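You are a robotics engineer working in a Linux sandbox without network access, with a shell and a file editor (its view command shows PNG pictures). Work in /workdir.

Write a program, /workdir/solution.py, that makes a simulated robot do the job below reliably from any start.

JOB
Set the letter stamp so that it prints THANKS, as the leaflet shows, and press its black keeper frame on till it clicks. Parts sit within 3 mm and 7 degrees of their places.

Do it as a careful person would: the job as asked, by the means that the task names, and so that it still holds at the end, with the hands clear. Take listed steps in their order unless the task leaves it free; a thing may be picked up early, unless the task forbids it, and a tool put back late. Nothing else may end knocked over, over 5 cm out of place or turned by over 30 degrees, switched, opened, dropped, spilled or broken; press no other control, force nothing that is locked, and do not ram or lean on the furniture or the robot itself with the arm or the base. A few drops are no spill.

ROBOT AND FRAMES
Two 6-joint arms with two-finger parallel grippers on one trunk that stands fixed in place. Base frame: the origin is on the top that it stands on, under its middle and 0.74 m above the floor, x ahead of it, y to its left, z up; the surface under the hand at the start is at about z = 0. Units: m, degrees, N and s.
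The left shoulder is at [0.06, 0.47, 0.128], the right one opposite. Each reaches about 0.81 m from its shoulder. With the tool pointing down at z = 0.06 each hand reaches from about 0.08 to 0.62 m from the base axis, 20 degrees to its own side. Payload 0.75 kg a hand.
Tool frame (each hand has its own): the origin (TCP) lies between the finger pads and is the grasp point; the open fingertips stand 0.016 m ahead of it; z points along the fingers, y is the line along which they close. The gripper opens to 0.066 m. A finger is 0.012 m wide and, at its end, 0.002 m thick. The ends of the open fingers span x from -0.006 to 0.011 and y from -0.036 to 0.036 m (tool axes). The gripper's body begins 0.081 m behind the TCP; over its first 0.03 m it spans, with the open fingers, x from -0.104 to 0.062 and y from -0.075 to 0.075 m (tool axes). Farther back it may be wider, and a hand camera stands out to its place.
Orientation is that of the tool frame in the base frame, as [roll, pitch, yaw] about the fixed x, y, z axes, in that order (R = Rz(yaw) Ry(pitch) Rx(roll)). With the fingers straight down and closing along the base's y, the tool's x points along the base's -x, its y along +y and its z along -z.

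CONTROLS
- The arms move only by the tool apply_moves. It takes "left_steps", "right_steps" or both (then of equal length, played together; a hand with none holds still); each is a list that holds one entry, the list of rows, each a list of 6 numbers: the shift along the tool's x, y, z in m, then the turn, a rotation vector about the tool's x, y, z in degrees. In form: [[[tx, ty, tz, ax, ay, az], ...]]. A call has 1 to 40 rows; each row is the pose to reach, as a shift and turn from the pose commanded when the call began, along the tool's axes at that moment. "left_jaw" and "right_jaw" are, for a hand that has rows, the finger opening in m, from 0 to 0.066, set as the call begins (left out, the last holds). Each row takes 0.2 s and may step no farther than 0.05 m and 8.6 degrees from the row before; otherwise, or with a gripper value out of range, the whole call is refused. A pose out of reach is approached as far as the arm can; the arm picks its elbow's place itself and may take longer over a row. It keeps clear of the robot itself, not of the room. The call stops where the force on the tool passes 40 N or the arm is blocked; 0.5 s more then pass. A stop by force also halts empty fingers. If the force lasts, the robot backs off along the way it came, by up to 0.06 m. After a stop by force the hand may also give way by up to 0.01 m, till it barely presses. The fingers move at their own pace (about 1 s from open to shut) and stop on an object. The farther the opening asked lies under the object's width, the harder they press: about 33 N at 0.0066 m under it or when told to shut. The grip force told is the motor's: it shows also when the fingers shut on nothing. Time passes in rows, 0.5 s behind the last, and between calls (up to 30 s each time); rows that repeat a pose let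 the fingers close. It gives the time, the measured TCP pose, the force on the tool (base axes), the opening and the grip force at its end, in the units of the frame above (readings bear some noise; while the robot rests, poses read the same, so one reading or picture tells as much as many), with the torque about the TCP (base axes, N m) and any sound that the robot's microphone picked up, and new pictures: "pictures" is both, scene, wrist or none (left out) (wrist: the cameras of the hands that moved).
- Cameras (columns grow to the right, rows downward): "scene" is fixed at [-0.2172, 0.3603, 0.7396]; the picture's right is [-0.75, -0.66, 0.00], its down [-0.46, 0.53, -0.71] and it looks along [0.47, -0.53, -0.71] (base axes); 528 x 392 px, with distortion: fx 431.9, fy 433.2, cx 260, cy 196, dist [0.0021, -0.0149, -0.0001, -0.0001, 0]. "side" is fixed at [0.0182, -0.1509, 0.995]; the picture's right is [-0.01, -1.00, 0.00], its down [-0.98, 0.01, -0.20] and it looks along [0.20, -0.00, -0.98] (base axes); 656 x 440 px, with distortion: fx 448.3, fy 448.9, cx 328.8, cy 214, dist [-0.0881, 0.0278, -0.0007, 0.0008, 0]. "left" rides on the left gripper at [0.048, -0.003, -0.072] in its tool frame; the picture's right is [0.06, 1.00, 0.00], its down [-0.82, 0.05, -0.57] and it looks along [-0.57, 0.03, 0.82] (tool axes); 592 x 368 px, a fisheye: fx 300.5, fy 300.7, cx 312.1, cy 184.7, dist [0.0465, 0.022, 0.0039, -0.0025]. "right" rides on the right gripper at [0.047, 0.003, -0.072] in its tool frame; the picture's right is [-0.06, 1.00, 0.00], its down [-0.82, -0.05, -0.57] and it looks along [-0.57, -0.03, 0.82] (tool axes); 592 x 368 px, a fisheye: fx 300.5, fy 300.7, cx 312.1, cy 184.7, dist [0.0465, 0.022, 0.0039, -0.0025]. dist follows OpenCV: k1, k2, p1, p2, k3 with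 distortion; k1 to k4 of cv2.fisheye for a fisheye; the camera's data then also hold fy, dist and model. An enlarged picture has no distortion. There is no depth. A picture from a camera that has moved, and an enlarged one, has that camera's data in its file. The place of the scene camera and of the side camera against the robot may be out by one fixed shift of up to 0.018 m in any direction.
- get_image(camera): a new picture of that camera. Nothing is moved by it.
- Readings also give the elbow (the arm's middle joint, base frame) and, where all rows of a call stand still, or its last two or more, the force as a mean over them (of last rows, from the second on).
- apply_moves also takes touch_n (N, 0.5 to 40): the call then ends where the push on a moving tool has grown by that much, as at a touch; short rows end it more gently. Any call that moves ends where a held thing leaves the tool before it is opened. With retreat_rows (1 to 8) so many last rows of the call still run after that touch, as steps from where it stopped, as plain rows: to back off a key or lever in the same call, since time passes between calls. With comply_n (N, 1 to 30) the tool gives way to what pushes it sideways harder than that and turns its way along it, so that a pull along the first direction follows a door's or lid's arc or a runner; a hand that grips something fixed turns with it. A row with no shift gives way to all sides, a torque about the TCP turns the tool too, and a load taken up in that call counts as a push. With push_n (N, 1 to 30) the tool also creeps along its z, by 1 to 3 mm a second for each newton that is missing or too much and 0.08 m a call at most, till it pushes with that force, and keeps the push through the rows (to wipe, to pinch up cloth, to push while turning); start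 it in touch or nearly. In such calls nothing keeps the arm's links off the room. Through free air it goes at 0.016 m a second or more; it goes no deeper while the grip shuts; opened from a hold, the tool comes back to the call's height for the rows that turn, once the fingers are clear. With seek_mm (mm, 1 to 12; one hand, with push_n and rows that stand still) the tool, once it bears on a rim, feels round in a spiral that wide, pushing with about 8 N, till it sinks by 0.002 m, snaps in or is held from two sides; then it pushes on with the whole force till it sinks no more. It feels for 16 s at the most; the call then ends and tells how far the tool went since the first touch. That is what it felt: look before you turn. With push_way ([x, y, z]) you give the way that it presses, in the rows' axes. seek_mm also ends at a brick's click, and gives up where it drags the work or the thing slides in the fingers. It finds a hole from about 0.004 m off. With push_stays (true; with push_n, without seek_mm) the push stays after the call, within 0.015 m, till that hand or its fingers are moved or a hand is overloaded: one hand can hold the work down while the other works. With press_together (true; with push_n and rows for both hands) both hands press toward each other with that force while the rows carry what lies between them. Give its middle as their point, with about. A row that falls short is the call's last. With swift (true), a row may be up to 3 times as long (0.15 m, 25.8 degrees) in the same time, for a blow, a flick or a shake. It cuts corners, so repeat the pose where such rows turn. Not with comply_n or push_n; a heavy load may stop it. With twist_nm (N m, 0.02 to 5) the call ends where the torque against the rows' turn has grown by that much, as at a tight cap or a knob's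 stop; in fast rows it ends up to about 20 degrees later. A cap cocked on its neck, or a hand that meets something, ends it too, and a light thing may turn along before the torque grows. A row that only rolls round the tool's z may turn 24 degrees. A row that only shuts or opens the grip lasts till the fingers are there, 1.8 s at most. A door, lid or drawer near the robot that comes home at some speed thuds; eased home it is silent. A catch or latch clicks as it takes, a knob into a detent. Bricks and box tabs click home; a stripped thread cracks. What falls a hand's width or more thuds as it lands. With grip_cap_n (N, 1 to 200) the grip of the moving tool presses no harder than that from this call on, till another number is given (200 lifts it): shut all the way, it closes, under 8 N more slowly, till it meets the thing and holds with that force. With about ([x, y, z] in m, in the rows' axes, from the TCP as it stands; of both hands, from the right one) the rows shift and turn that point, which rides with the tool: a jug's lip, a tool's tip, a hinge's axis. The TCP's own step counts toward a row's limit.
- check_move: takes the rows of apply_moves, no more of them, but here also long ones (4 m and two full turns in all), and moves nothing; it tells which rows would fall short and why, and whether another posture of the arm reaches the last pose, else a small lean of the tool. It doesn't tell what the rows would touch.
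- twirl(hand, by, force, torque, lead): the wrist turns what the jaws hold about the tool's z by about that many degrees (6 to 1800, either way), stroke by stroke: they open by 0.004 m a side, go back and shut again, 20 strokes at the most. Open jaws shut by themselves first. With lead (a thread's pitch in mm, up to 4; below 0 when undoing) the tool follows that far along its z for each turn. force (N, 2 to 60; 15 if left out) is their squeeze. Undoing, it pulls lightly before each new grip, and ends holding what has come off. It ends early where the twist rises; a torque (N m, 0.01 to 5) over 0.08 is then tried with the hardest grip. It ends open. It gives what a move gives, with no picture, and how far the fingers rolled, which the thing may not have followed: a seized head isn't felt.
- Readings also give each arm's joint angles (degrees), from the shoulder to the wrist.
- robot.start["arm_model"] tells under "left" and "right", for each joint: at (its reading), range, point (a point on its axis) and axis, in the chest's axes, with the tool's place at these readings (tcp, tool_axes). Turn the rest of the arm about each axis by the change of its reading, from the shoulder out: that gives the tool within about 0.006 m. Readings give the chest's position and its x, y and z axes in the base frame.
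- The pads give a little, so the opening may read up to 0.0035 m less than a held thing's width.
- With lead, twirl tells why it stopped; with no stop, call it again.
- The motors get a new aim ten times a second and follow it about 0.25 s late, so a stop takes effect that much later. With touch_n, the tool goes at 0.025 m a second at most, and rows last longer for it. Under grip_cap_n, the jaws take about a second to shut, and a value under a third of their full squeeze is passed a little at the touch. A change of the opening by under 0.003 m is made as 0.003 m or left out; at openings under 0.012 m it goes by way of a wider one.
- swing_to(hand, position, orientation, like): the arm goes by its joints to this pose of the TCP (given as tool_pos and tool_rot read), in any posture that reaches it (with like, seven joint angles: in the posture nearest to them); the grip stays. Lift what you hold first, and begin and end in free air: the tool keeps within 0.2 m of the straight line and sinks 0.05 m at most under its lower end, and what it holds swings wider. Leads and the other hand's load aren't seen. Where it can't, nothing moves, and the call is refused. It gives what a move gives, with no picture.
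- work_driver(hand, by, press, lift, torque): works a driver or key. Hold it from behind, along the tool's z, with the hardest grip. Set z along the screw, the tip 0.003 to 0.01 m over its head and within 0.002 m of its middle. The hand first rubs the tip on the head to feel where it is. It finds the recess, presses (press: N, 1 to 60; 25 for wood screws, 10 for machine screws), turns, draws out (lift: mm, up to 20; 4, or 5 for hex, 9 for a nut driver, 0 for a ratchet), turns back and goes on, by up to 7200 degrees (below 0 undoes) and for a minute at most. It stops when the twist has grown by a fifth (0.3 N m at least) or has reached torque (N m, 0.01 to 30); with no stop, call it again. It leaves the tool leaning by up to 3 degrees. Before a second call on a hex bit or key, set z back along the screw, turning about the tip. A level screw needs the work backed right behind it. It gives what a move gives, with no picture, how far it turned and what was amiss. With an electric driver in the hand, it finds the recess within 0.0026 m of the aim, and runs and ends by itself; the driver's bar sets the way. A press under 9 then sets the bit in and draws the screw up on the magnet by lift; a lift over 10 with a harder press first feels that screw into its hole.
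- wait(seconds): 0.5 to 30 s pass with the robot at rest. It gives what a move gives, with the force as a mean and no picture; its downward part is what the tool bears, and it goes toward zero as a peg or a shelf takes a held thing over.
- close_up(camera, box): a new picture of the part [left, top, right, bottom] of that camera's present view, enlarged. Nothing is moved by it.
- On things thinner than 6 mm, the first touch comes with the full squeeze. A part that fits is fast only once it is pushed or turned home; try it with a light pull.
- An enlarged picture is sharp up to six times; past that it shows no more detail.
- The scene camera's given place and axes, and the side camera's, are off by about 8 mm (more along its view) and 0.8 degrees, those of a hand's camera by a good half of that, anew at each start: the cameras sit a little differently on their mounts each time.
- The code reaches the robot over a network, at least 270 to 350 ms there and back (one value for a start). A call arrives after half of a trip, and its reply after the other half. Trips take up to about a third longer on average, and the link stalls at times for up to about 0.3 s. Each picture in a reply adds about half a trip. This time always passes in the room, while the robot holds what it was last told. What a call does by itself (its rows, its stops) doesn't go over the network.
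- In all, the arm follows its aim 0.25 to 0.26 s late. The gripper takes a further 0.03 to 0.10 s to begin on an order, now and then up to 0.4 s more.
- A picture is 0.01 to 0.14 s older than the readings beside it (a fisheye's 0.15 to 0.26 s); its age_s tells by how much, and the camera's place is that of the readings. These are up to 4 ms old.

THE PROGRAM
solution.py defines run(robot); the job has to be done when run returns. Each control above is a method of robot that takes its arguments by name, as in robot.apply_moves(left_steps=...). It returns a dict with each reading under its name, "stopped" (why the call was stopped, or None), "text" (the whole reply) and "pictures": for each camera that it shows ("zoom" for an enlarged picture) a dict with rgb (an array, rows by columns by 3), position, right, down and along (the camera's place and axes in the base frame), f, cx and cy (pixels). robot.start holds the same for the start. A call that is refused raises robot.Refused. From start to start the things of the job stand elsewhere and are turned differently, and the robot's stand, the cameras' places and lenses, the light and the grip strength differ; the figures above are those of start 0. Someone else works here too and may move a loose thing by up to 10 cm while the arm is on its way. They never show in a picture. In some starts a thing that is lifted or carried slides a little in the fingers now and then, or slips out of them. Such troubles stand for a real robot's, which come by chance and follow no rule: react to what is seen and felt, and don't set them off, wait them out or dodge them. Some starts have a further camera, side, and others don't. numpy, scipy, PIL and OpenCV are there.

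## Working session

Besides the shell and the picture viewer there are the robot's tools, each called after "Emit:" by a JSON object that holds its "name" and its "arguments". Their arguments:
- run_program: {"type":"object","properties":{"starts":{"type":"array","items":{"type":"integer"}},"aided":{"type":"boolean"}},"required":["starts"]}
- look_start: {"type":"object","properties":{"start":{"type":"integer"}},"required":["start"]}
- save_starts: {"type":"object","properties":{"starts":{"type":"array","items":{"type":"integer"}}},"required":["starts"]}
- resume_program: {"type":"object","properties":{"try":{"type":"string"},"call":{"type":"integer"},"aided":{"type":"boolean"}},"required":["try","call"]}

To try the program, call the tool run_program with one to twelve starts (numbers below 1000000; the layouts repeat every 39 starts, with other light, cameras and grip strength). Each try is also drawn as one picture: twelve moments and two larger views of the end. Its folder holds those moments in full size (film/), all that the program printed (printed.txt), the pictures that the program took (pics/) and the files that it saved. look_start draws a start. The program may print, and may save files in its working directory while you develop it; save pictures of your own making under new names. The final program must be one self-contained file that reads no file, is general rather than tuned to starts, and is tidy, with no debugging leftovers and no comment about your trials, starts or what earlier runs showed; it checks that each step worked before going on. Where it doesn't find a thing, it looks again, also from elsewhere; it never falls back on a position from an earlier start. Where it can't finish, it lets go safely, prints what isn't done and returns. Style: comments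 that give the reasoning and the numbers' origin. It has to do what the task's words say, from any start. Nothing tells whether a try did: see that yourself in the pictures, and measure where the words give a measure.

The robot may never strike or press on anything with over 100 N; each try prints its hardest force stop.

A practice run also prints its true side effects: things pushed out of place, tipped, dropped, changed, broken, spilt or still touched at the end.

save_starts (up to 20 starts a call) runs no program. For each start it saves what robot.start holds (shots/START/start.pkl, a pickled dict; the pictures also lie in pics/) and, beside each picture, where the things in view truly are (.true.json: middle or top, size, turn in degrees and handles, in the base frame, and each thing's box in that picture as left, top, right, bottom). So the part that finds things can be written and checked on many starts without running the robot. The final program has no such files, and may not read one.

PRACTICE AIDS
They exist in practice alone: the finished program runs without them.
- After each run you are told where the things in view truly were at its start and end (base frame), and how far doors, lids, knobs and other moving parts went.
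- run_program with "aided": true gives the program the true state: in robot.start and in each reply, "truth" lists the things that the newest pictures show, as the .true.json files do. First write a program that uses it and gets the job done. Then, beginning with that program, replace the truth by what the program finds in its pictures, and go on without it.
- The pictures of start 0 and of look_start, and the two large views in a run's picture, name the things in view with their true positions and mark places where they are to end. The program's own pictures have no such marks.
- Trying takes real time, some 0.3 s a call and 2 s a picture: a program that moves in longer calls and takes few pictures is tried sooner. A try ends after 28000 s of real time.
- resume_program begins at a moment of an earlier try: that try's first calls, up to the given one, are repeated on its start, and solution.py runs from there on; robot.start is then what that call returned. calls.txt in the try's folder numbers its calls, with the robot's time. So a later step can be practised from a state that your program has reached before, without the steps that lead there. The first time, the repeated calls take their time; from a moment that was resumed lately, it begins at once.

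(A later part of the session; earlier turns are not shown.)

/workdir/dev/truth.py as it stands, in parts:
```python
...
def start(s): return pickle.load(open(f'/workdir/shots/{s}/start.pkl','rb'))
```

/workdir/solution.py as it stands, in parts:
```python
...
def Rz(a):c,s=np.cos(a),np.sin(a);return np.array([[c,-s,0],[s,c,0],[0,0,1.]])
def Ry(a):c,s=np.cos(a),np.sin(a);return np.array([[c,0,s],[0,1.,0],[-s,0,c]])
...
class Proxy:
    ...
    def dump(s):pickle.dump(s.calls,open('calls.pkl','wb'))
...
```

View /workdir/dev/m1.png

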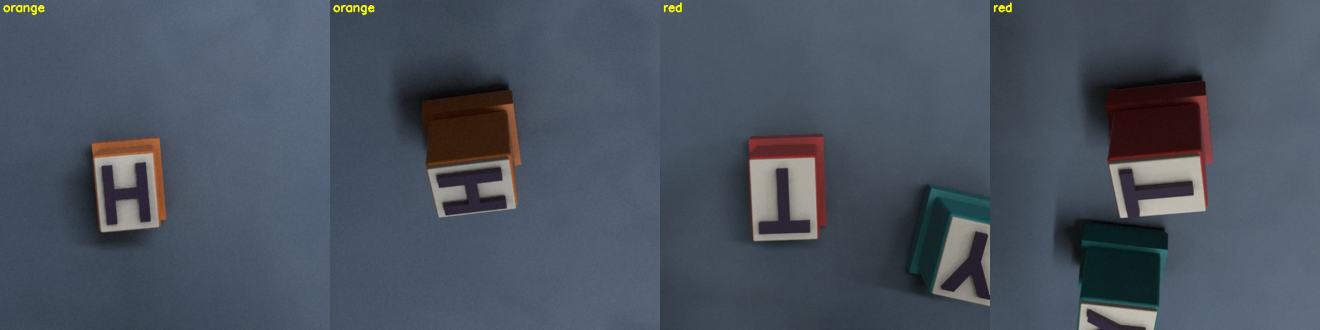

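View /workdir/dev/m2.png

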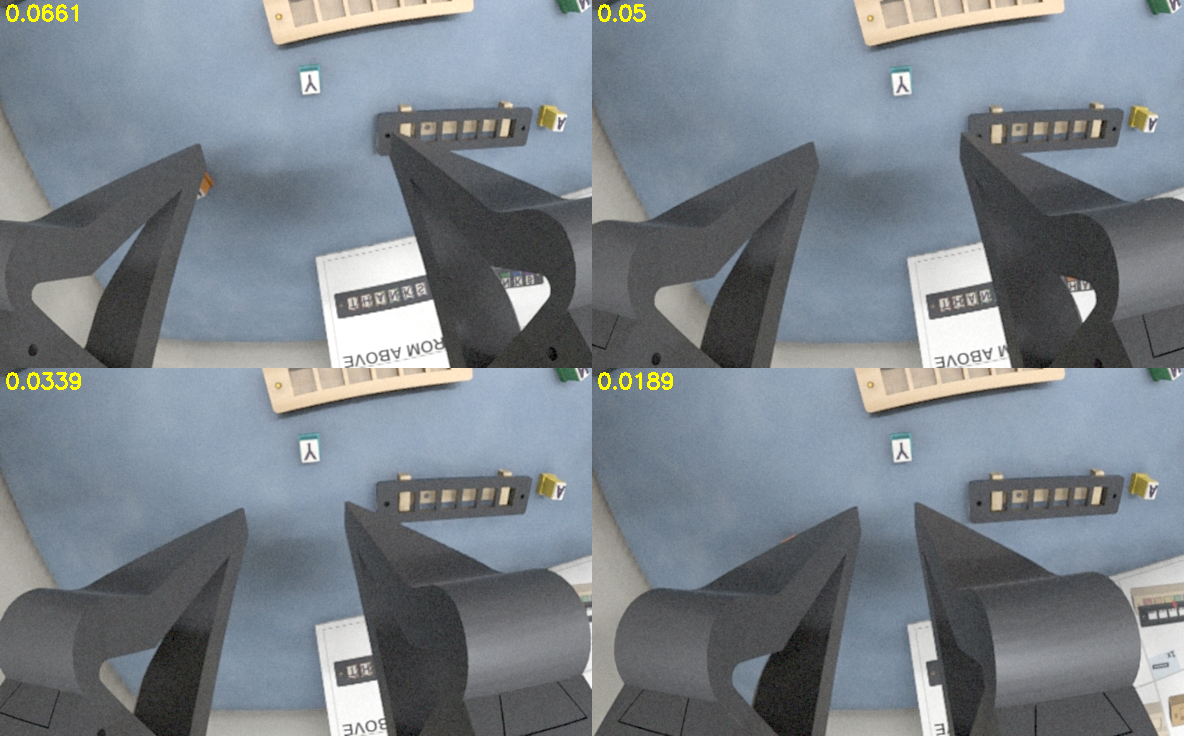

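```bash
cd /workdir; mkdir -p src; cat > src/10_geom.py <<'E'
import numpy as np
import cv2
from scipy.spatial.transform import Rotation

MM = 1e-3
DEG = np.pi / 180
HANDS = ("right", "left")


# ---------------------------------------------------------------- poses (4 x 4)

def pose(x=0.0, y=0.0, z=0.0, yaw=0.0, pitch=0.0, roll=0.0):
    """A shift, then Rz(yaw) Ry(pitch) Rx(roll); metres and radians."""
    cy, sy, cp, sp, cr, sr = np.cos(yaw), np.sin(yaw), np.cos(pitch), np.sin(pitch), np.cos(roll), np.sin(roll)
    return np.array([[cy * cp, cy * sp * sr - sy * cr, cy * sp * cr + sy * sr, x],
                     [sy * cp, sy * sp * sr + cy * cr, sy * sp * cr - cy * sr, y],
                     [-sp, cp * sr, cp * cr, z],
                     [0.0, 0.0, 0.0, 1.0]])


def inverse(T):
    out = np.eye(4)
    out[:3, :3] = T[:3, :3].T
    out[:3, 3] = -T[:3, :3].T @ T[:3, 3]
    return out


def apply(T, points):
    return np.asarray(points) @ T[:3, :3].T + T[:3, 3]


def from_twist(v):
    """The pose with shift v[:3] and rotation vector v[3:]."""
    T = np.eye(4)
    T[:3, :3] = cv2.Rodrigues(np.array(v[3:], float))[0]
    T[:3, 3] = v[:3]
    return T


def to_twist(T):
    return np.r_[T[:3, 3], Rotation.from_matrix(T[:3, :3]).as_rotvec()]


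def raised(T, dz):
    return pose(z=dz) @ T


def yaw_of(T):
    return np.arctan2(T[1, 0], T[0, 0])


def lean_of(T):
    """Angle between the pose's z axis and the vertical, either way up."""
    return np.arccos(min(1.0, abs(T[2, 2])))


def norm(v):
    return np.linalg.norm(v, axis=-1)


DOWN = pose(pitch=np.pi)      # fingers down, the hand camera looking along +x


# ---------------------------------------------------------------- the arms

# Link lengths and ranges as robot.start["arm_model"] gives them. Joints are counted
# here in one sense for both arms: base, shoulder, elbow, forearm roll, wrist, hand roll.
SHOULDER = {"left": np.array([0.06, 0.47, 0.128]), "right": np.array([0.06, -0.47, 0.128])}
UPPER_ARM, ELBOW_OFFSET, FOREARM, HAND = 0.3, 0.0596, 0.3, 0.2
# The ranges less a margin for the friction lead. The elbow also stays clear of the
# stretched arm (11 degrees), where a millimetre of reach takes degrees of bend.
JOINT_MIN = np.array([-170, -100, 27, -80, 15, -171]) * DEG
JOINT_MAX = np.array([170, 66, 170, 80, 122, 171]) * DEG


def tool_pose(hand, q):
    upper = pose(*SHOULDER[hand], q[0], q[1])
    fore = upper @ pose(ELBOW_OFFSET, 0, UPPER_ARM, 0, q[2])
    return fore @ pose(0, 0, FOREARM, q[3], q[4]) @ pose(0, 0, HAND, q[5])


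def joints_for(hand, T):
    """Elbow-up joints for a tool pose; the arm is stretched toward one out of reach."""
    wrist = T[:3, 3] - HAND * T[:3, 2] - SHOULDER[hand]
    link, kink = np.hypot(UPPER_ARM, ELBOW_OFFSET), np.arctan2(ELBOW_OFFSET, UPPER_ARM)
    bend = np.arccos(np.clip((wrist @ wrist - link ** 2 - FOREARM ** 2) / (2 * link * FOREARM), -1, 1))
    base = np.arctan2(wrist[1], wrist[0])
    shoulder = (np.arctan2(np.hypot(wrist[0], wrist[1]), wrist[2]) - kink
                - np.arctan2(FOREARM * np.sin(bend), link + FOREARM * np.cos(bend)))
    M = pose(yaw=base, pitch=shoulder + bend + kink)[:3, :3].T @ T[:3, :3]
    return np.array([base, shoulder, bend + kink, np.arctan2(M[1, 2], M[0, 2]),
                     np.arccos(np.clip(M[2, 2], -1, 1)), np.arctan2(M[2, 1], -M[2, 0])])


def path_between(hand, start, goal, step=0.025, turn=5 * DEG):
    """Tool poses from start to goal. The tool goes on an arc round the shoulder (a straight
    line over short ways) and turns as the joints do, so the hand roll never passes its end."""
    q0, q1 = joints_for(hand, start), joints_for(hand, goal)
    ends = np.array([start[:3, 3], goal[:3, 3]]) - SHOULDER[hand]
    polar = np.c_[np.arctan2(ends[:, 1], ends[:, 0]), norm(ends[:, :2]), ends[:, 2]]
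    change = polar[1] - polar[0]
    length = norm(change * [polar[:, 1].max(), 1, 1])
    dq = q1 - q0
    swing = abs(dq[0] - dq[5]) + abs(dq[3]) + abs(dq[1] + dq[2] + dq[4])
    count = int(np.ceil(max(length / step, swing / turn, abs(dq[5]) / (1.5 * turn), 1)))
    poses = []
    for share in np.arange(1, count + 1) / count:
        angle, radius, height = polar[0] + share * change
        T = tool_pose(hand, q0 + share * dq)
        T[:3, 3] = SHOULDER[hand] + [radius * np.cos(angle), radius * np.sin(angle), height]
        poses.append(T)
    return poses
E
cat > dev/c1.py <<'E'
import pickle
class Arm:
    def __init__(s,robot,hand):
        s.robot,s.hand=robot,hand
        s.read(robot.start);s.aim=s.T.copy();s.trim=np.zeros((2,6));s.way=np.ones(6,int)
    def read(s,r):
        s.r=r
        s.T=pose(*r[s.hand+'_tool_pos'],*(np.array(r[s.hand+'_tool_rot'])[::-1]*DEG));s.q=joints_for(s.hand,s.T)
    def swing(s,T):
        r=s.robot.swing_to(hand=s.hand,position=T[:3,3].tolist(),orientation=Rotation.from_matrix(T[:3,:3]).as_euler('xyz',degrees=True).tolist())
        s.read(r);s.aim=T.copy()
    def lead(s,q,way):
        fore=FOREARM*np.sin(q[1]+q[2]);reach=fore+UPPER_ARM*np.sin(q[1])+ELBOW_OFFSET*np.cos(q[1])
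        sag=np.array([0,2.6*reach,1.6*fore,0,0,0]);play=np.array([.4,1.7*reach,.65,.15,.22,.35])
        return (play*(2*way-1)-sag)*DEG+s.trim[way,np.arange(6)]
    def move(s,T,step=.025,dead=.02*DEG):
        q0=s.q.copy();lead=joints_for(s.hand,s.aim)-s.q;last=q0.copy();aims=[];moved=np.zeros(6,bool)
        for P in path_between(s.hand,s.T,T,step):
            q=joints_for(s.hand,P);go=abs(q-last)>dead;s.way[go]=(q>last)[go];last[go]=q[go];moved|=go
            aims.append(tool_pose(s.hand,last+np.where(moved,s.lead(q,s.way),lead)))
        aims.append(aims[-1])
        rows=[(to_twist(inverse(s.aim)@a)*[1,1,1,1/DEG,1/DEG,1/DEG]).tolist() for a in aims]
        r=s.robot.apply_moves(**{s.hand+'_steps':[rows]});s.aim=aims[-1];s.read(r)
        err=last-s.q
        s.trim[s.way,np.arange(6)]+=np.where(moved,.7*err,0)
        D.append((s.hand,q0,last,s.q.copy(),joints_for(s.hand,s.aim),s.way.copy(),r[s.hand+'_joint angles'],T,s.T))
        return to_twist(inverse(T)@s.T)
D=[]
def run(robot):
    rng=np.random.default_rng(0)
    for hand,spots in (('right',([.25,-.25],[.2,-.1],[.25,.03])),('left',([.2,.15],))):
        A=Arm(robot,hand)
        if hand=='right':
            B=Arm(robot,'left');B.swing(pose(.3,.3,.25)@DOWN)
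        else:
            A=B;R.move(pose(.3,-.3,.2)@DOWN)
        R=A
        if hand=='right':A.swing(pose(*spots[0],.15)@DOWN)
        for c in spots:
            C=pose(*c,.08,.5)@DOWN
            A.move(raised(C,.03));out=[]
            for k in range(6):
                T=pose(*rng.normal(0,.002,3))@C;es=[]
                for it in range(6):
                    G=T.copy()
                    if it: G[:3,:3]=A.T[:3,:3]
                    A.move(G,.01);e=(A.T-T)[:3,3]*1e3;es.append(e)
                    if abs(e).max()<.25:break
                A.move(raised(A.T,-.012),.004);e=(A.T-raised(T,-.012))[:3,3]*1e3
                print(hand,c,' '.join('%.1f'%norm(x) for x in es),'descent',e.round(1))
                A.move(raised(C,.01))
            print((A.trim/DEG).round(2).tolist())
            A.move(raised(C,.05))
    pickle.dump(D,open('D.pkl','wb'))
E
cat src/10_geom.py dev/c1.py > solution.py
```

```text
(no output)
```

Emit:
{"name": "run_program", "arguments": {"starts": [14,9]}}

```text
start 14: the program ran to its end; ended at 253 s after 188 calls; force stops 0; side effects: none; picture: runs/009_start14/film.png
truly, at the start (base frame, m): maple stamp mount middle [0.155, -0.236, 0.016], turned -136.0 degrees; red letter block middle [0.415, -0.08, 0.015], turned -90.0 degrees; orange letter block middle [0.418, -0.261, 0.015], turned 39.0 degrees; yellow letter block middle [0.089, 0.069, 0.015], turned -170.0 degrees; green letter block middle [0.162, -0.058, 0.015], turned 75.0 degrees; blue letter block middle [0.308, -0.035, 0.015], turned -124.0 degrees; purple letter block middle [0.249, -0.05, 0.015], turned -152.0 degrees; black keeper frame middle [0.362, -0.06, 0.015], turned -89.0 degrees; treats chalkboard middle [0.375,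 0.37, 0.072], turned -90.0 degrees; terrazzo sign foot middle [0.28, 0.54, 0.016], turned -90.0 degrees; leaflet middle [0.594, 0.63, 0.133], turned -90.0 degrees; white ball finial middle [0.245, 0.38, 0.011], turned -90.0 degrees; teal letter block middle [0.303, -0.2, 0.015], turned -90.0 degrees; grooved post middle [0.317, 0.725, 0.08], turned 0.0 degrees; white ball finial middle [0.245, 0.322, 0.011], turned -90.0 degrees; grooved post middle [0.253, 0.725, 0.08], turned 0.0 degrees
truly, at the end (base frame, m): maple stamp mount middle [0.155, -0.236, 0.016], turned -136.0 degrees; red letter block middle [0.415, -0.08, 0.015], turned -90.0 degrees; orange letter block middle [0.418, -0.261, 0.015], turned 39.0 degrees; yellow letter block middle [0.089, 0.069, 0.015], turned -170.0 degrees; green letter block middle [0.162, -0.058, 0.015], turned 75.0 degrees; blue letter block middle [0.308, -0.035, 0.015], turned -124.0 degrees; purple letter block middle [0.249, -0.05, 0.015], turned -152.0 degrees; black keeper frame middle [0.362, -0.06, 0.015], turned -89.0 degrees; pink letter block middle [0.303, 0.14, 0.015], turned -90.0 degrees; white ball finial middle [0.245, 0.322, 0.011], turned -90.0 degrees; teal letter block middle [0.303, -0.2, 0.015], turned -90.0 degrees; white ball finial middle [0.245, 0.38, 0.011], turned -90.0 degrees; treats chalkboard middle [0.375, 0.37, 0.072], turned -90.0 degrees; leaflet middle [0.554, -0.122, 0.133], turned -90.0 degrees; terrazzo sign foot middle [0.28, 0.54, 0.016], turned -90.0 degrees
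right [0.25, -0.25] 0.4 0.9 1.6 1.1 0.7 0.5 descent [ 0.  -0.   0.6]
right [0.25, -0.25] 0.5 0.9 0.9 0.4 0.6 0.7 descent [0.1 0.2 0.2]
right [0.25, -0.25] 0.4 0.9 1.1 0.3 descent [-0.1  0.1  0.4]
right [0.25, -0.25] 0.8 1.2 1.0 1.2 1.9 0.6 descent [ 0.  -0.2  0.9]
right [0.25, -0.25] 0.4 1.1 0.9 0.1 descent [ 0.1  0.2 -0. ]
right [0.25, -0.25] 0.6 0.8 1.3 0.8 0.4 0.8 descent [-0.6 -0.1 -0.8]
[[0.15, 0.2, 0.13, 0.25, 0.3, 0.05], [-0.24, 0.15, -0.44, -0.22, -0.24, -0.33]]
right [0.2, -0.1] 0.9 0.8 1.7 1.6 0.9 0.3 descent [-0.8 -1.1 -1.6]
right [0.2, -0.1] 0.5 0.5 0.8 0.6 0.7 1.6 descent [-0.6  0.7 -0.7]
right [0.2, -0.1] 1.1 0.6 0.1 descent [-0.1  0.2 -0.3]
right [0.2, -0.1] 1.0 0.7 0.5 0.9 0.7 0.6 descent [-1.1 -0.3  0.5]
right [0.2, -0.1] 0.9 1.2 0.8 0.6 0.6 0.6 descent [-0.3  1.   1. ]
right [0.2, -0.1] 1.0 0.6 1.2 0.4 descent [ 0.4 -0.2  0.1]
[[0.19, 0.16, 0.15, 0.07, 0.13, 0.07], [-0.09, -0.11, -0.27, -0.34, -0.16, 0.04]]
right [0.25, 0.03] 0.5 1.0 1.1 0.9 0.8 0.8 descent [-1.5  1.1  0.6]
right [0.25, 0.03] 1.5 1.5 0.4 0.4 0.6 0.9 descent [ 0.4 -0.4  0.3]
right [0.25, 0.03] 1.0 2.9 2.7 3.0 1.1 2.0 descent [-1.5 -0.4  0.2]
right [0.25, 0.03] 2.0 2.0 1.0 1.5 1.1 1.2 descent [ 0.9 -0.5 -0. ]
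right [0.25, 0.03] 1.1 0.4 1.8 0.8 0.5 2.7 descent [-0.6  1.2  3. ]
right [0.25, 0.03] 0.6 2.4 1.6 0.2 descent [-0.7  0.1  1.4]
[[0.1, 0.08, 0.45, 0.19, 0.02, -0.06], [-0.1, -0.14, -0.19, -0.2, -0.44, 0.11]]
left [0.2, 0.15] 1.2 0.8 1.8 1.5 1.6 0.6 descent [0.1 0.  0.2]
left [0.2, 0.15] 1.0 0.6 0.8 1.1 1.2 1.5 descent [ 0.1  0.1 -1.2]
left [0.2, 0.15] 1.0 0.2 descent [-0.4  0.6  0.1]
left [0.2, 0.15] 1.4 0.3 0.4 0.4 0.4 0.4 descent [-0.1 -1.1  1.1]
left [0.2, 0.15] 1.3 0.5 1.3 0.4 0.4 0.5 descent [-0.7 -0.1  0.6]
left [0.2, 0.15] 0.6 0.5 0.7 1.3 1.4 1.1 descent [ 0.9 -1.2  0.1]
[[0.21, 0.14, 0.17, 0.02, 0.25, 0.55], [0.09, 0.09, -0.29, -0.14, -0.18, -0.09]]

start 9: the program ran to its end; ended at 263 s after 196 calls; force stops 0; side effects: none; picture: runs/009_start9/film.png
truly, at the start (base frame, m): maple stamp mount middle [0.126, -0.11, 0.016], turned -169.0 degrees; red letter block middle [0.353, -0.37, 0.015], turned 25.0 degrees; orange letter block middle [0.45, -0.157, 0.015], turned -97.0 degrees; yellow letter block middle [0.177, 0.026, 0.015], turned 47.0 degrees; green letter block middle [0.261, -0.131, 0.015], turned -120.0 degrees; blue letter block middle [0.263, -0.245, 0.015], turned -150.0 degrees; purple letter block middle [0.219, -0.216, 0.015], turned 23.0 degrees; black keeper frame middle [0.36, -0.16, 0.015], turned -90.0 degrees; grooved post middle [0.317, 0.625, 0.08], turned 0.0 degrees; leaflet middle [0.594, 0.53, 0.133], turned -90.0 degrees; treats chalkboard middle [0.375, 0.27, 0.072], turned -90.0 degrees; terrazzo sign foot middle [0.28, 0.44, 0.016], turned -90.0 degrees; grooved post middle [0.253, 0.625, 0.08], turned 0.0 degrees; teal letter block middle [0.303, -0.3, 0.015], turned -90.0 degrees;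 white ball finial middle [0.245, 0.28, 0.011], turned -90.0 degrees; white ball finial middle [0.245, 0.222, 0.011], turned -90.0 degrees
truly, at the end (base frame, m): maple stamp mount middle [0.126, -0.11, 0.016], turned -169.0 degrees; red letter block middle [0.353, -0.37, 0.015], turned 25.0 degrees; orange letter block middle [0.45, -0.157, 0.015], turned -97.0 degrees; yellow letter block middle [0.177, 0.026, 0.015], turned 47.0 degrees; green letter block middle [0.261, -0.131, 0.015], turned -120.0 degrees; blue letter block middle [0.263, -0.245, 0.015], turned -150.0 degrees; purple letter block middle [0.219, -0.216, 0.015], turned 23.0 degrees; black keeper frame middle [0.36, -0.16, 0.015], turned -90.0 degrees; white ball finial middle [0.245, 0.222, 0.011], turned -90.0 degrees; white ball finial middle [0.245, 0.28, 0.011], turned -90.0 degrees; teal letter block middle [0.303, -0.3, 0.015], turned -90.0 degrees; pink letter block middle [0.303, 0.04, 0.015], turned -90.0 degrees; treats chalkboard middle [0.375, 0.27, 0.072], turned -90.0 degrees; terrazzo sign foot middle [0.28, 0.44, 0.016], turned -90.0 degrees; leaflet middle [0.591, -0.158, 0.133], turned -86.0 degrees
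right [0.25, -0.25] 2.2 0.5 0.8 2.7 0.9 0.7 descent [ 0.1  0.7 -0.4]
right [0.25, -0.25] 1.2 1.1 1.4 0.9 0.7 1.9 descent [ 0.6 -0.3  1.6]
right [0.25, -0.25] 1.2 1.2 1.1 1.1 1.4 0.6 descent [-0.2  1.3  0.6]
right [0.25, -0.25] 1.2 1.5 0.8 0.6 1.5 1.4 descent [ 0.6 -0.2 -1.4]
right [0.25, -0.25] 1.3 2.0 1.4 1.0 0.8 0.4 descent [-0.8 -0.1 -0. ]
right [0.25, -0.25] 1.0 1.3 0.5 1.2 1.1 0.8 descent [0.1 1.  0.7]
[[-0.19, 0.27, 0.23, 0.02, 0.03, -0.2], [-0.12, 0.2, -0.36, -0.2, -0.43, -0.3]]
right [0.2, -0.1] 2.3 1.4 1.3 0.8 0.5 1.1 descent [ 1.  -0.5 -1. ]
right [0.2, -0.1] 0.8 1.0 1.2 1.1 0.8 0.8 descent [-0.1  0.   2.4]
right [0.2, -0.1] 1.8 0.3 descent [-1.1  0.3 -0.6]
right [0.2, -0.1] 1.9 2.2 0.7 1.5 1.3 1.0 descent [-0.2  0.8  1.7]
right [0.2, -0.1] 0.7 0.5 1.3 1.3 1.0 1.3 descent [-0.1  0.1 -1.6]
right [0.2, -0.1] 0.9 1.4 0.4 0.4 1.4 1.3 descent [-0.2 -0.1  2.4]
[[0.07, 0.29, 0.17, 0.16, 0.03, 0.37], [-0.02, 0.05, -0.39, -0.08, -0.14, -0.13]]
right [0.25, 0.03] 1.4 1.2 3.6 0.8 0.8 0.8 descent [1.2 0.4 1.5]
right [0.25, 0.03] 2.1 1.9 2.9 0.6 4.0 0.9 descent [-0.8 -0.5 -0.1]
right [0.25, 0.03] 1.2 2.3 3.2 0.8 1.0 1.9 descent [-0.2 -0.3 -1. ]
right [0.25, 0.03] 3.8 1.4 2.2 1.9 1.0 0.8 descent [-0.6 -0.5  3.2]
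right [0.25, 0.03] 1.9 2.4 0.9 0.8 0.3 2.9 descent [-0.2  1.   2.7]
right [0.25, 0.03] 1.8 0.6 0.9 4.0 0.9 1.6 descent [ 0.2 -0.6 -2.1]
[[0.13, 0.22, 0.27, 0.17, 0.04, 0.12], [0.0, -0.12, -0.05, -0.14, -0.21, 0.06]]
left [0.2, 0.15] 1.7 1.0 1.3 0.9 1.6 1.5 descent [ 0.6  1.7 -0.5]
left [0.2, 0.15] 0.7 1.7 0.7 0.7 0.8 2.0 descent [ 1.1 -1.   3.5]
left [0.2, 0.15] 1.6 1.4 1.7 0.6 0.5 0.4 descent [0.3 0.  0.3]
left [0.2, 0.15] 1.2 0.4 0.5 1.2 0.5 1.3 descent [0.1 1.1 0.5]
left [0.2, 0.15] 2.1 1.0 0.9 1.7 1.0 0.7 descent [0.4 1.6 1.7]
left [0.2, 0.15] 2.8 1.9 0.2 descent [ 0.5  0.4 -0.2]
[[0.34, 0.09, 0.4, 0.23, 0.16, 0.24], [-0.19, 0.08, -0.18, -0.14, -0.44, -0.12]]
```

```bash
cd /workdir; ls; ls dev src runs; cat src/10_geom.py; cat dev/c1.py
```

```text
dev
pics
runs
shots
solution.py
src
start0
dev:
an4.py
an5.py
base.py
c1.py
e1.py
e2.py
e3.py
e4.py
lay.py
lay.txt
lm.py
m1.png
m2.png
m_block.py
m_block2.py
m_mount.py
meas.py
mont.py
reach.py
t.py
truth.py

runs:
003_start6
004_start6
005_start4
006_start4
007_start6
008_start13
008_start7
009_start14
009_start9

src:
10_geom.py
import numpy as np
import cv2
from scipy.spatial.transform import Rotation

MM = 1e-3
DEG = np.pi / 180
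HANDS = ("right", "left")


# ---------------------------------------------------------------- poses (4 x 4)

def pose(x=0.0, y=0.0, z=0.0, yaw=0.0, pitch=0.0, roll=0.0):
    """A shift, then Rz(yaw) Ry(pitch) Rx(roll); metres and radians."""
    cy, sy, cp, sp, cr, sr = np.cos(yaw), np.sin(yaw), np.cos(pitch), np.sin(pitch), np.cos(roll), np.sin(roll)
    return np.array([[cy * cp, cy * sp * sr - sy * cr, cy * sp * cr + sy * sr, x],
                     [sy * cp, sy * sp * sr + cy * cr, sy * sp * cr - cy * sr, y],
                     [-sp, cp * sr, cp * cr, z],
                     [0.0, 0.0, 0.0, 1.0]])


def inverse(T):
    out = np.eye(4)
    out[:3, :3] = T[:3, :3].T
    out[:3, 3] = -T[:3, :3].T @ T[:3, 3]
    return out


def apply(T, points):
    return np.asarray(points) @ T[:3, :3].T + T[:3, 3]


def from_twist(v):
    """The pose with shift v[:3] and rotation vector v[3:]."""
    T = np.eye(4)
    T[:3, :3] = cv2.Rodrigues(np.array(v[3:], float))[0]
    T[:3, 3] = v[:3]
    return T


def to_twist(T):
    return np.r_[T[:3, 3], Rotation.from_matrix(T[:3, :3]).as_rotvec()]


def raised(T, dz):
    return pose(z=dz) @ T


def yaw_of(T):
    return np.arctan2(T[1, 0], T[0, 0])


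def lean_of(T):
    """Angle between the pose's z axis and the vertical, either way up."""
    return np.arccos(min(1.0, abs(T[2, 2])))


def norm(v):
    return np.linalg.norm(v, axis=-1)


DOWN = pose(pitch=np.pi)      # fingers down, the hand camera looking along +x


# ---------------------------------------------------------------- the arms

# Link lengths and ranges as robot.start["arm_model"] gives them. Joints are counted
# here in one sense for both arms: base, shoulder, elbow, forearm roll, wrist, hand roll.
SHOULDER = {"left": np.array([0.06, 0.47, 0.128]), "right": np.array([0.06, -0.47, 0.128])}
UPPER_ARM, ELBOW_OFFSET, FOREARM, HAND = 0.3, 0.0596, 0.3, 0.2
# The ranges less a margin for the friction lead. The elbow also stays clear of the
# stretched arm (11 degrees), where a millimetre of reach takes degrees of bend.
JOINT_MIN = np.array([-170, -100, 27, -80, 15, -171]) * DEG
JOINT_MAX = np.array([170, 66, 170, 80, 122, 171]) * DEG


def tool_pose(hand, q):
    upper = pose(*SHOULDER[hand], q[0], q[1])
    fore = upper @ pose(ELBOW_OFFSET, 0, UPPER_ARM, 0, q[2])
    return fore @ pose(0, 0, FOREARM, q[3], q[4]) @ pose(0, 0, HAND, q[5])


def joints_for(hand, T):
    """Elbow-up joints for a tool pose; the arm is stretched toward one out of reach."""
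    wrist = T[:3, 3] - HAND * T[:3, 2] - SHOULDER[hand]
    link, kink = np.hypot(UPPER_ARM, ELBOW_OFFSET), np.arctan2(ELBOW_OFFSET, UPPER_ARM)
    bend = np.arccos(np.clip((wrist @ wrist - link ** 2 - FOREARM ** 2) / (2 * link * FOREARM), -1, 1))
    base = np.arctan2(wrist[1], wrist[0])
    shoulder = (np.arctan2(np.hypot(wrist[0], wrist[1]), wrist[2]) - kink
                - np.arctan2(FOREARM * np.sin(bend), link + FOREARM * np.cos(bend)))
    M = pose(yaw=base, pitch=shoulder + bend + kink)[:3, :3].T @ T[:3, :3]
    return np.array([base, shoulder, bend + kink, np.arctan2(M[1, 2], M[0, 2]),
                     np.arccos(np.clip(M[2, 2], -1, 1)), np.arctan2(M[2, 1], -M[2, 0])])


def path_between(hand, start, goal, step=0.025, turn=5 * DEG):
    """Tool poses from start to goal. The tool goes on an arc round the shoulder (a straight
    line over short ways) and turns as the joints do, so the hand roll never passes its end."""
    q0, q1 = joints_for(hand, start), joints_for(hand, goal)
    ends = np.array([start[:3, 3], goal[:3, 3]]) - SHOULDER[hand]
    polar = np.c_[np.arctan2(ends[:, 1], ends[:, 0]), norm(ends[:, :2]), ends[:, 2]]
    change = polar[1] - polar[0]
    length = norm(change * [polar[:, 1].max(), 1, 1])
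    dq = q1 - q0
    swing = abs(dq[0] - dq[5]) + abs(dq[3]) + abs(dq[1] + dq[2] + dq[4])
    count = int(np.ceil(max(length / step, swing / turn, abs(dq[5]) / (1.5 * turn), 1)))
    poses = []
    for share in np.arange(1, count + 1) / count:
        angle, radius, height = polar[0] + share * change
        T = tool_pose(hand, q0 + share * dq)
        T[:3, 3] = SHOULDER[hand] + [radius * np.cos(angle), radius * np.sin(angle), height]
        poses.append(T)
    return poses
import pickle
class Arm:
    def __init__(s,robot,hand):
        s.robot,s.hand=robot,hand
        s.read(robot.start);s.aim=s.T.copy();s.trim=np.zeros((2,6));s.way=np.ones(6,int)
    def read(s,r):
        s.r=r
        s.T=pose(*r[s.hand+'_tool_pos'],*(np.array(r[s.hand+'_tool_rot'])[::-1]*DEG));s.q=joints_for(s.hand,s.T)
    def swing(s,T):
        r=s.robot.swing_to(hand=s.hand,position=T[:3,3].tolist(),orientation=Rotation.from_matrix(T[:3,:3]).as_euler('xyz',degrees=True).tolist())
        s.read(r);s.aim=T.copy()
    def lead(s,q,way):
        fore=FOREARM*np.sin(q[1]+q[2]);reach=fore+UPPER_ARM*np.sin(q[1])+ELBOW_OFFSET*np.cos(q[1])
        sag=np.array([0,2.6*reach,1.6*fore,0,0,0]);play=np.array([.4,1.7*reach,.65,.15,.22,.35])
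        return (play*(2*way-1)-sag)*DEG+s.trim[way,np.arange(6)]
    def move(s,T,step=.025,dead=.02*DEG):
        q0=s.q.copy();lead=joints_for(s.hand,s.aim)-s.q;last=q0.copy();aims=[];moved=np.zeros(6,bool)
        for P in path_between(s.hand,s.T,T,step):
            q=joints_for(s.hand,P);go=abs(q-last)>dead;s.way[go]=(q>last)[go];last[go]=q[go];moved|=go
            aims.append(tool_pose(s.hand,last+np.where(moved,s.lead(q,s.way),lead)))
        aims.append(aims[-1])
        rows=[(to_twist(inverse(s.aim)@a)*[1,1,1,1/DEG,1/DEG,1/DEG]).tolist() for a in aims]
        r=s.robot.apply_moves(**{s.hand+'_steps':[rows]});s.aim=aims[-1];s.read(r)
        err=last-s.q
        s.trim[s.way,np.arange(6)]+=np.where(moved,.7*err,0)
        D.append((s.hand,q0,last,s.q.copy(),joints_for(s.hand,s.aim),s.way.copy(),r[s.hand+'_joint angles'],T,s.T))
        return to_twist(inverse(T)@s.T)
D=[]
def run(robot):
    rng=np.random.default_rng(0)
    for hand,spots in (('right',([.25,-.25],[.2,-.1],[.25,.03])),('left',([.2,.15],))):
        A=Arm(robot,hand)
        if hand=='right':
            B=Arm(robot,'left');B.swing(pose(.3,.3,.25)@DOWN)
        else:
            A=B;R.move(pose(.3,-.3,.2)@DOWN)
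        R=A
        if hand=='right':A.swing(pose(*spots[0],.15)@DOWN)
        for c in spots:
            C=pose(*c,.08,.5)@DOWN
            A.move(raised(C,.03));out=[]
            for k in range(6):
                T=pose(*rng.normal(0,.002,3))@C;es=[]
                for it in range(6):
                    G=T.copy()
                    if it: G[:3,:3]=A.T[:3,:3]
                    A.move(G,.01);e=(A.T-T)[:3,3]*1e3;es.append(e)
                    if abs(e).max()<.25:break
                A.move(raised(A.T,-.012),.004);e=(A.T-raised(T,-.012))[:3,3]*1e3
                print(hand,c,' '.join('%.1f'%norm(x) for x in es),'descent',e.round(1))
                A.move(raised(C,.01))
            print((A.trim/DEG).round(2).tolist())
            A.move(raised(C,.05))
    pickle.dump(D,open('D.pkl','wb'))
```

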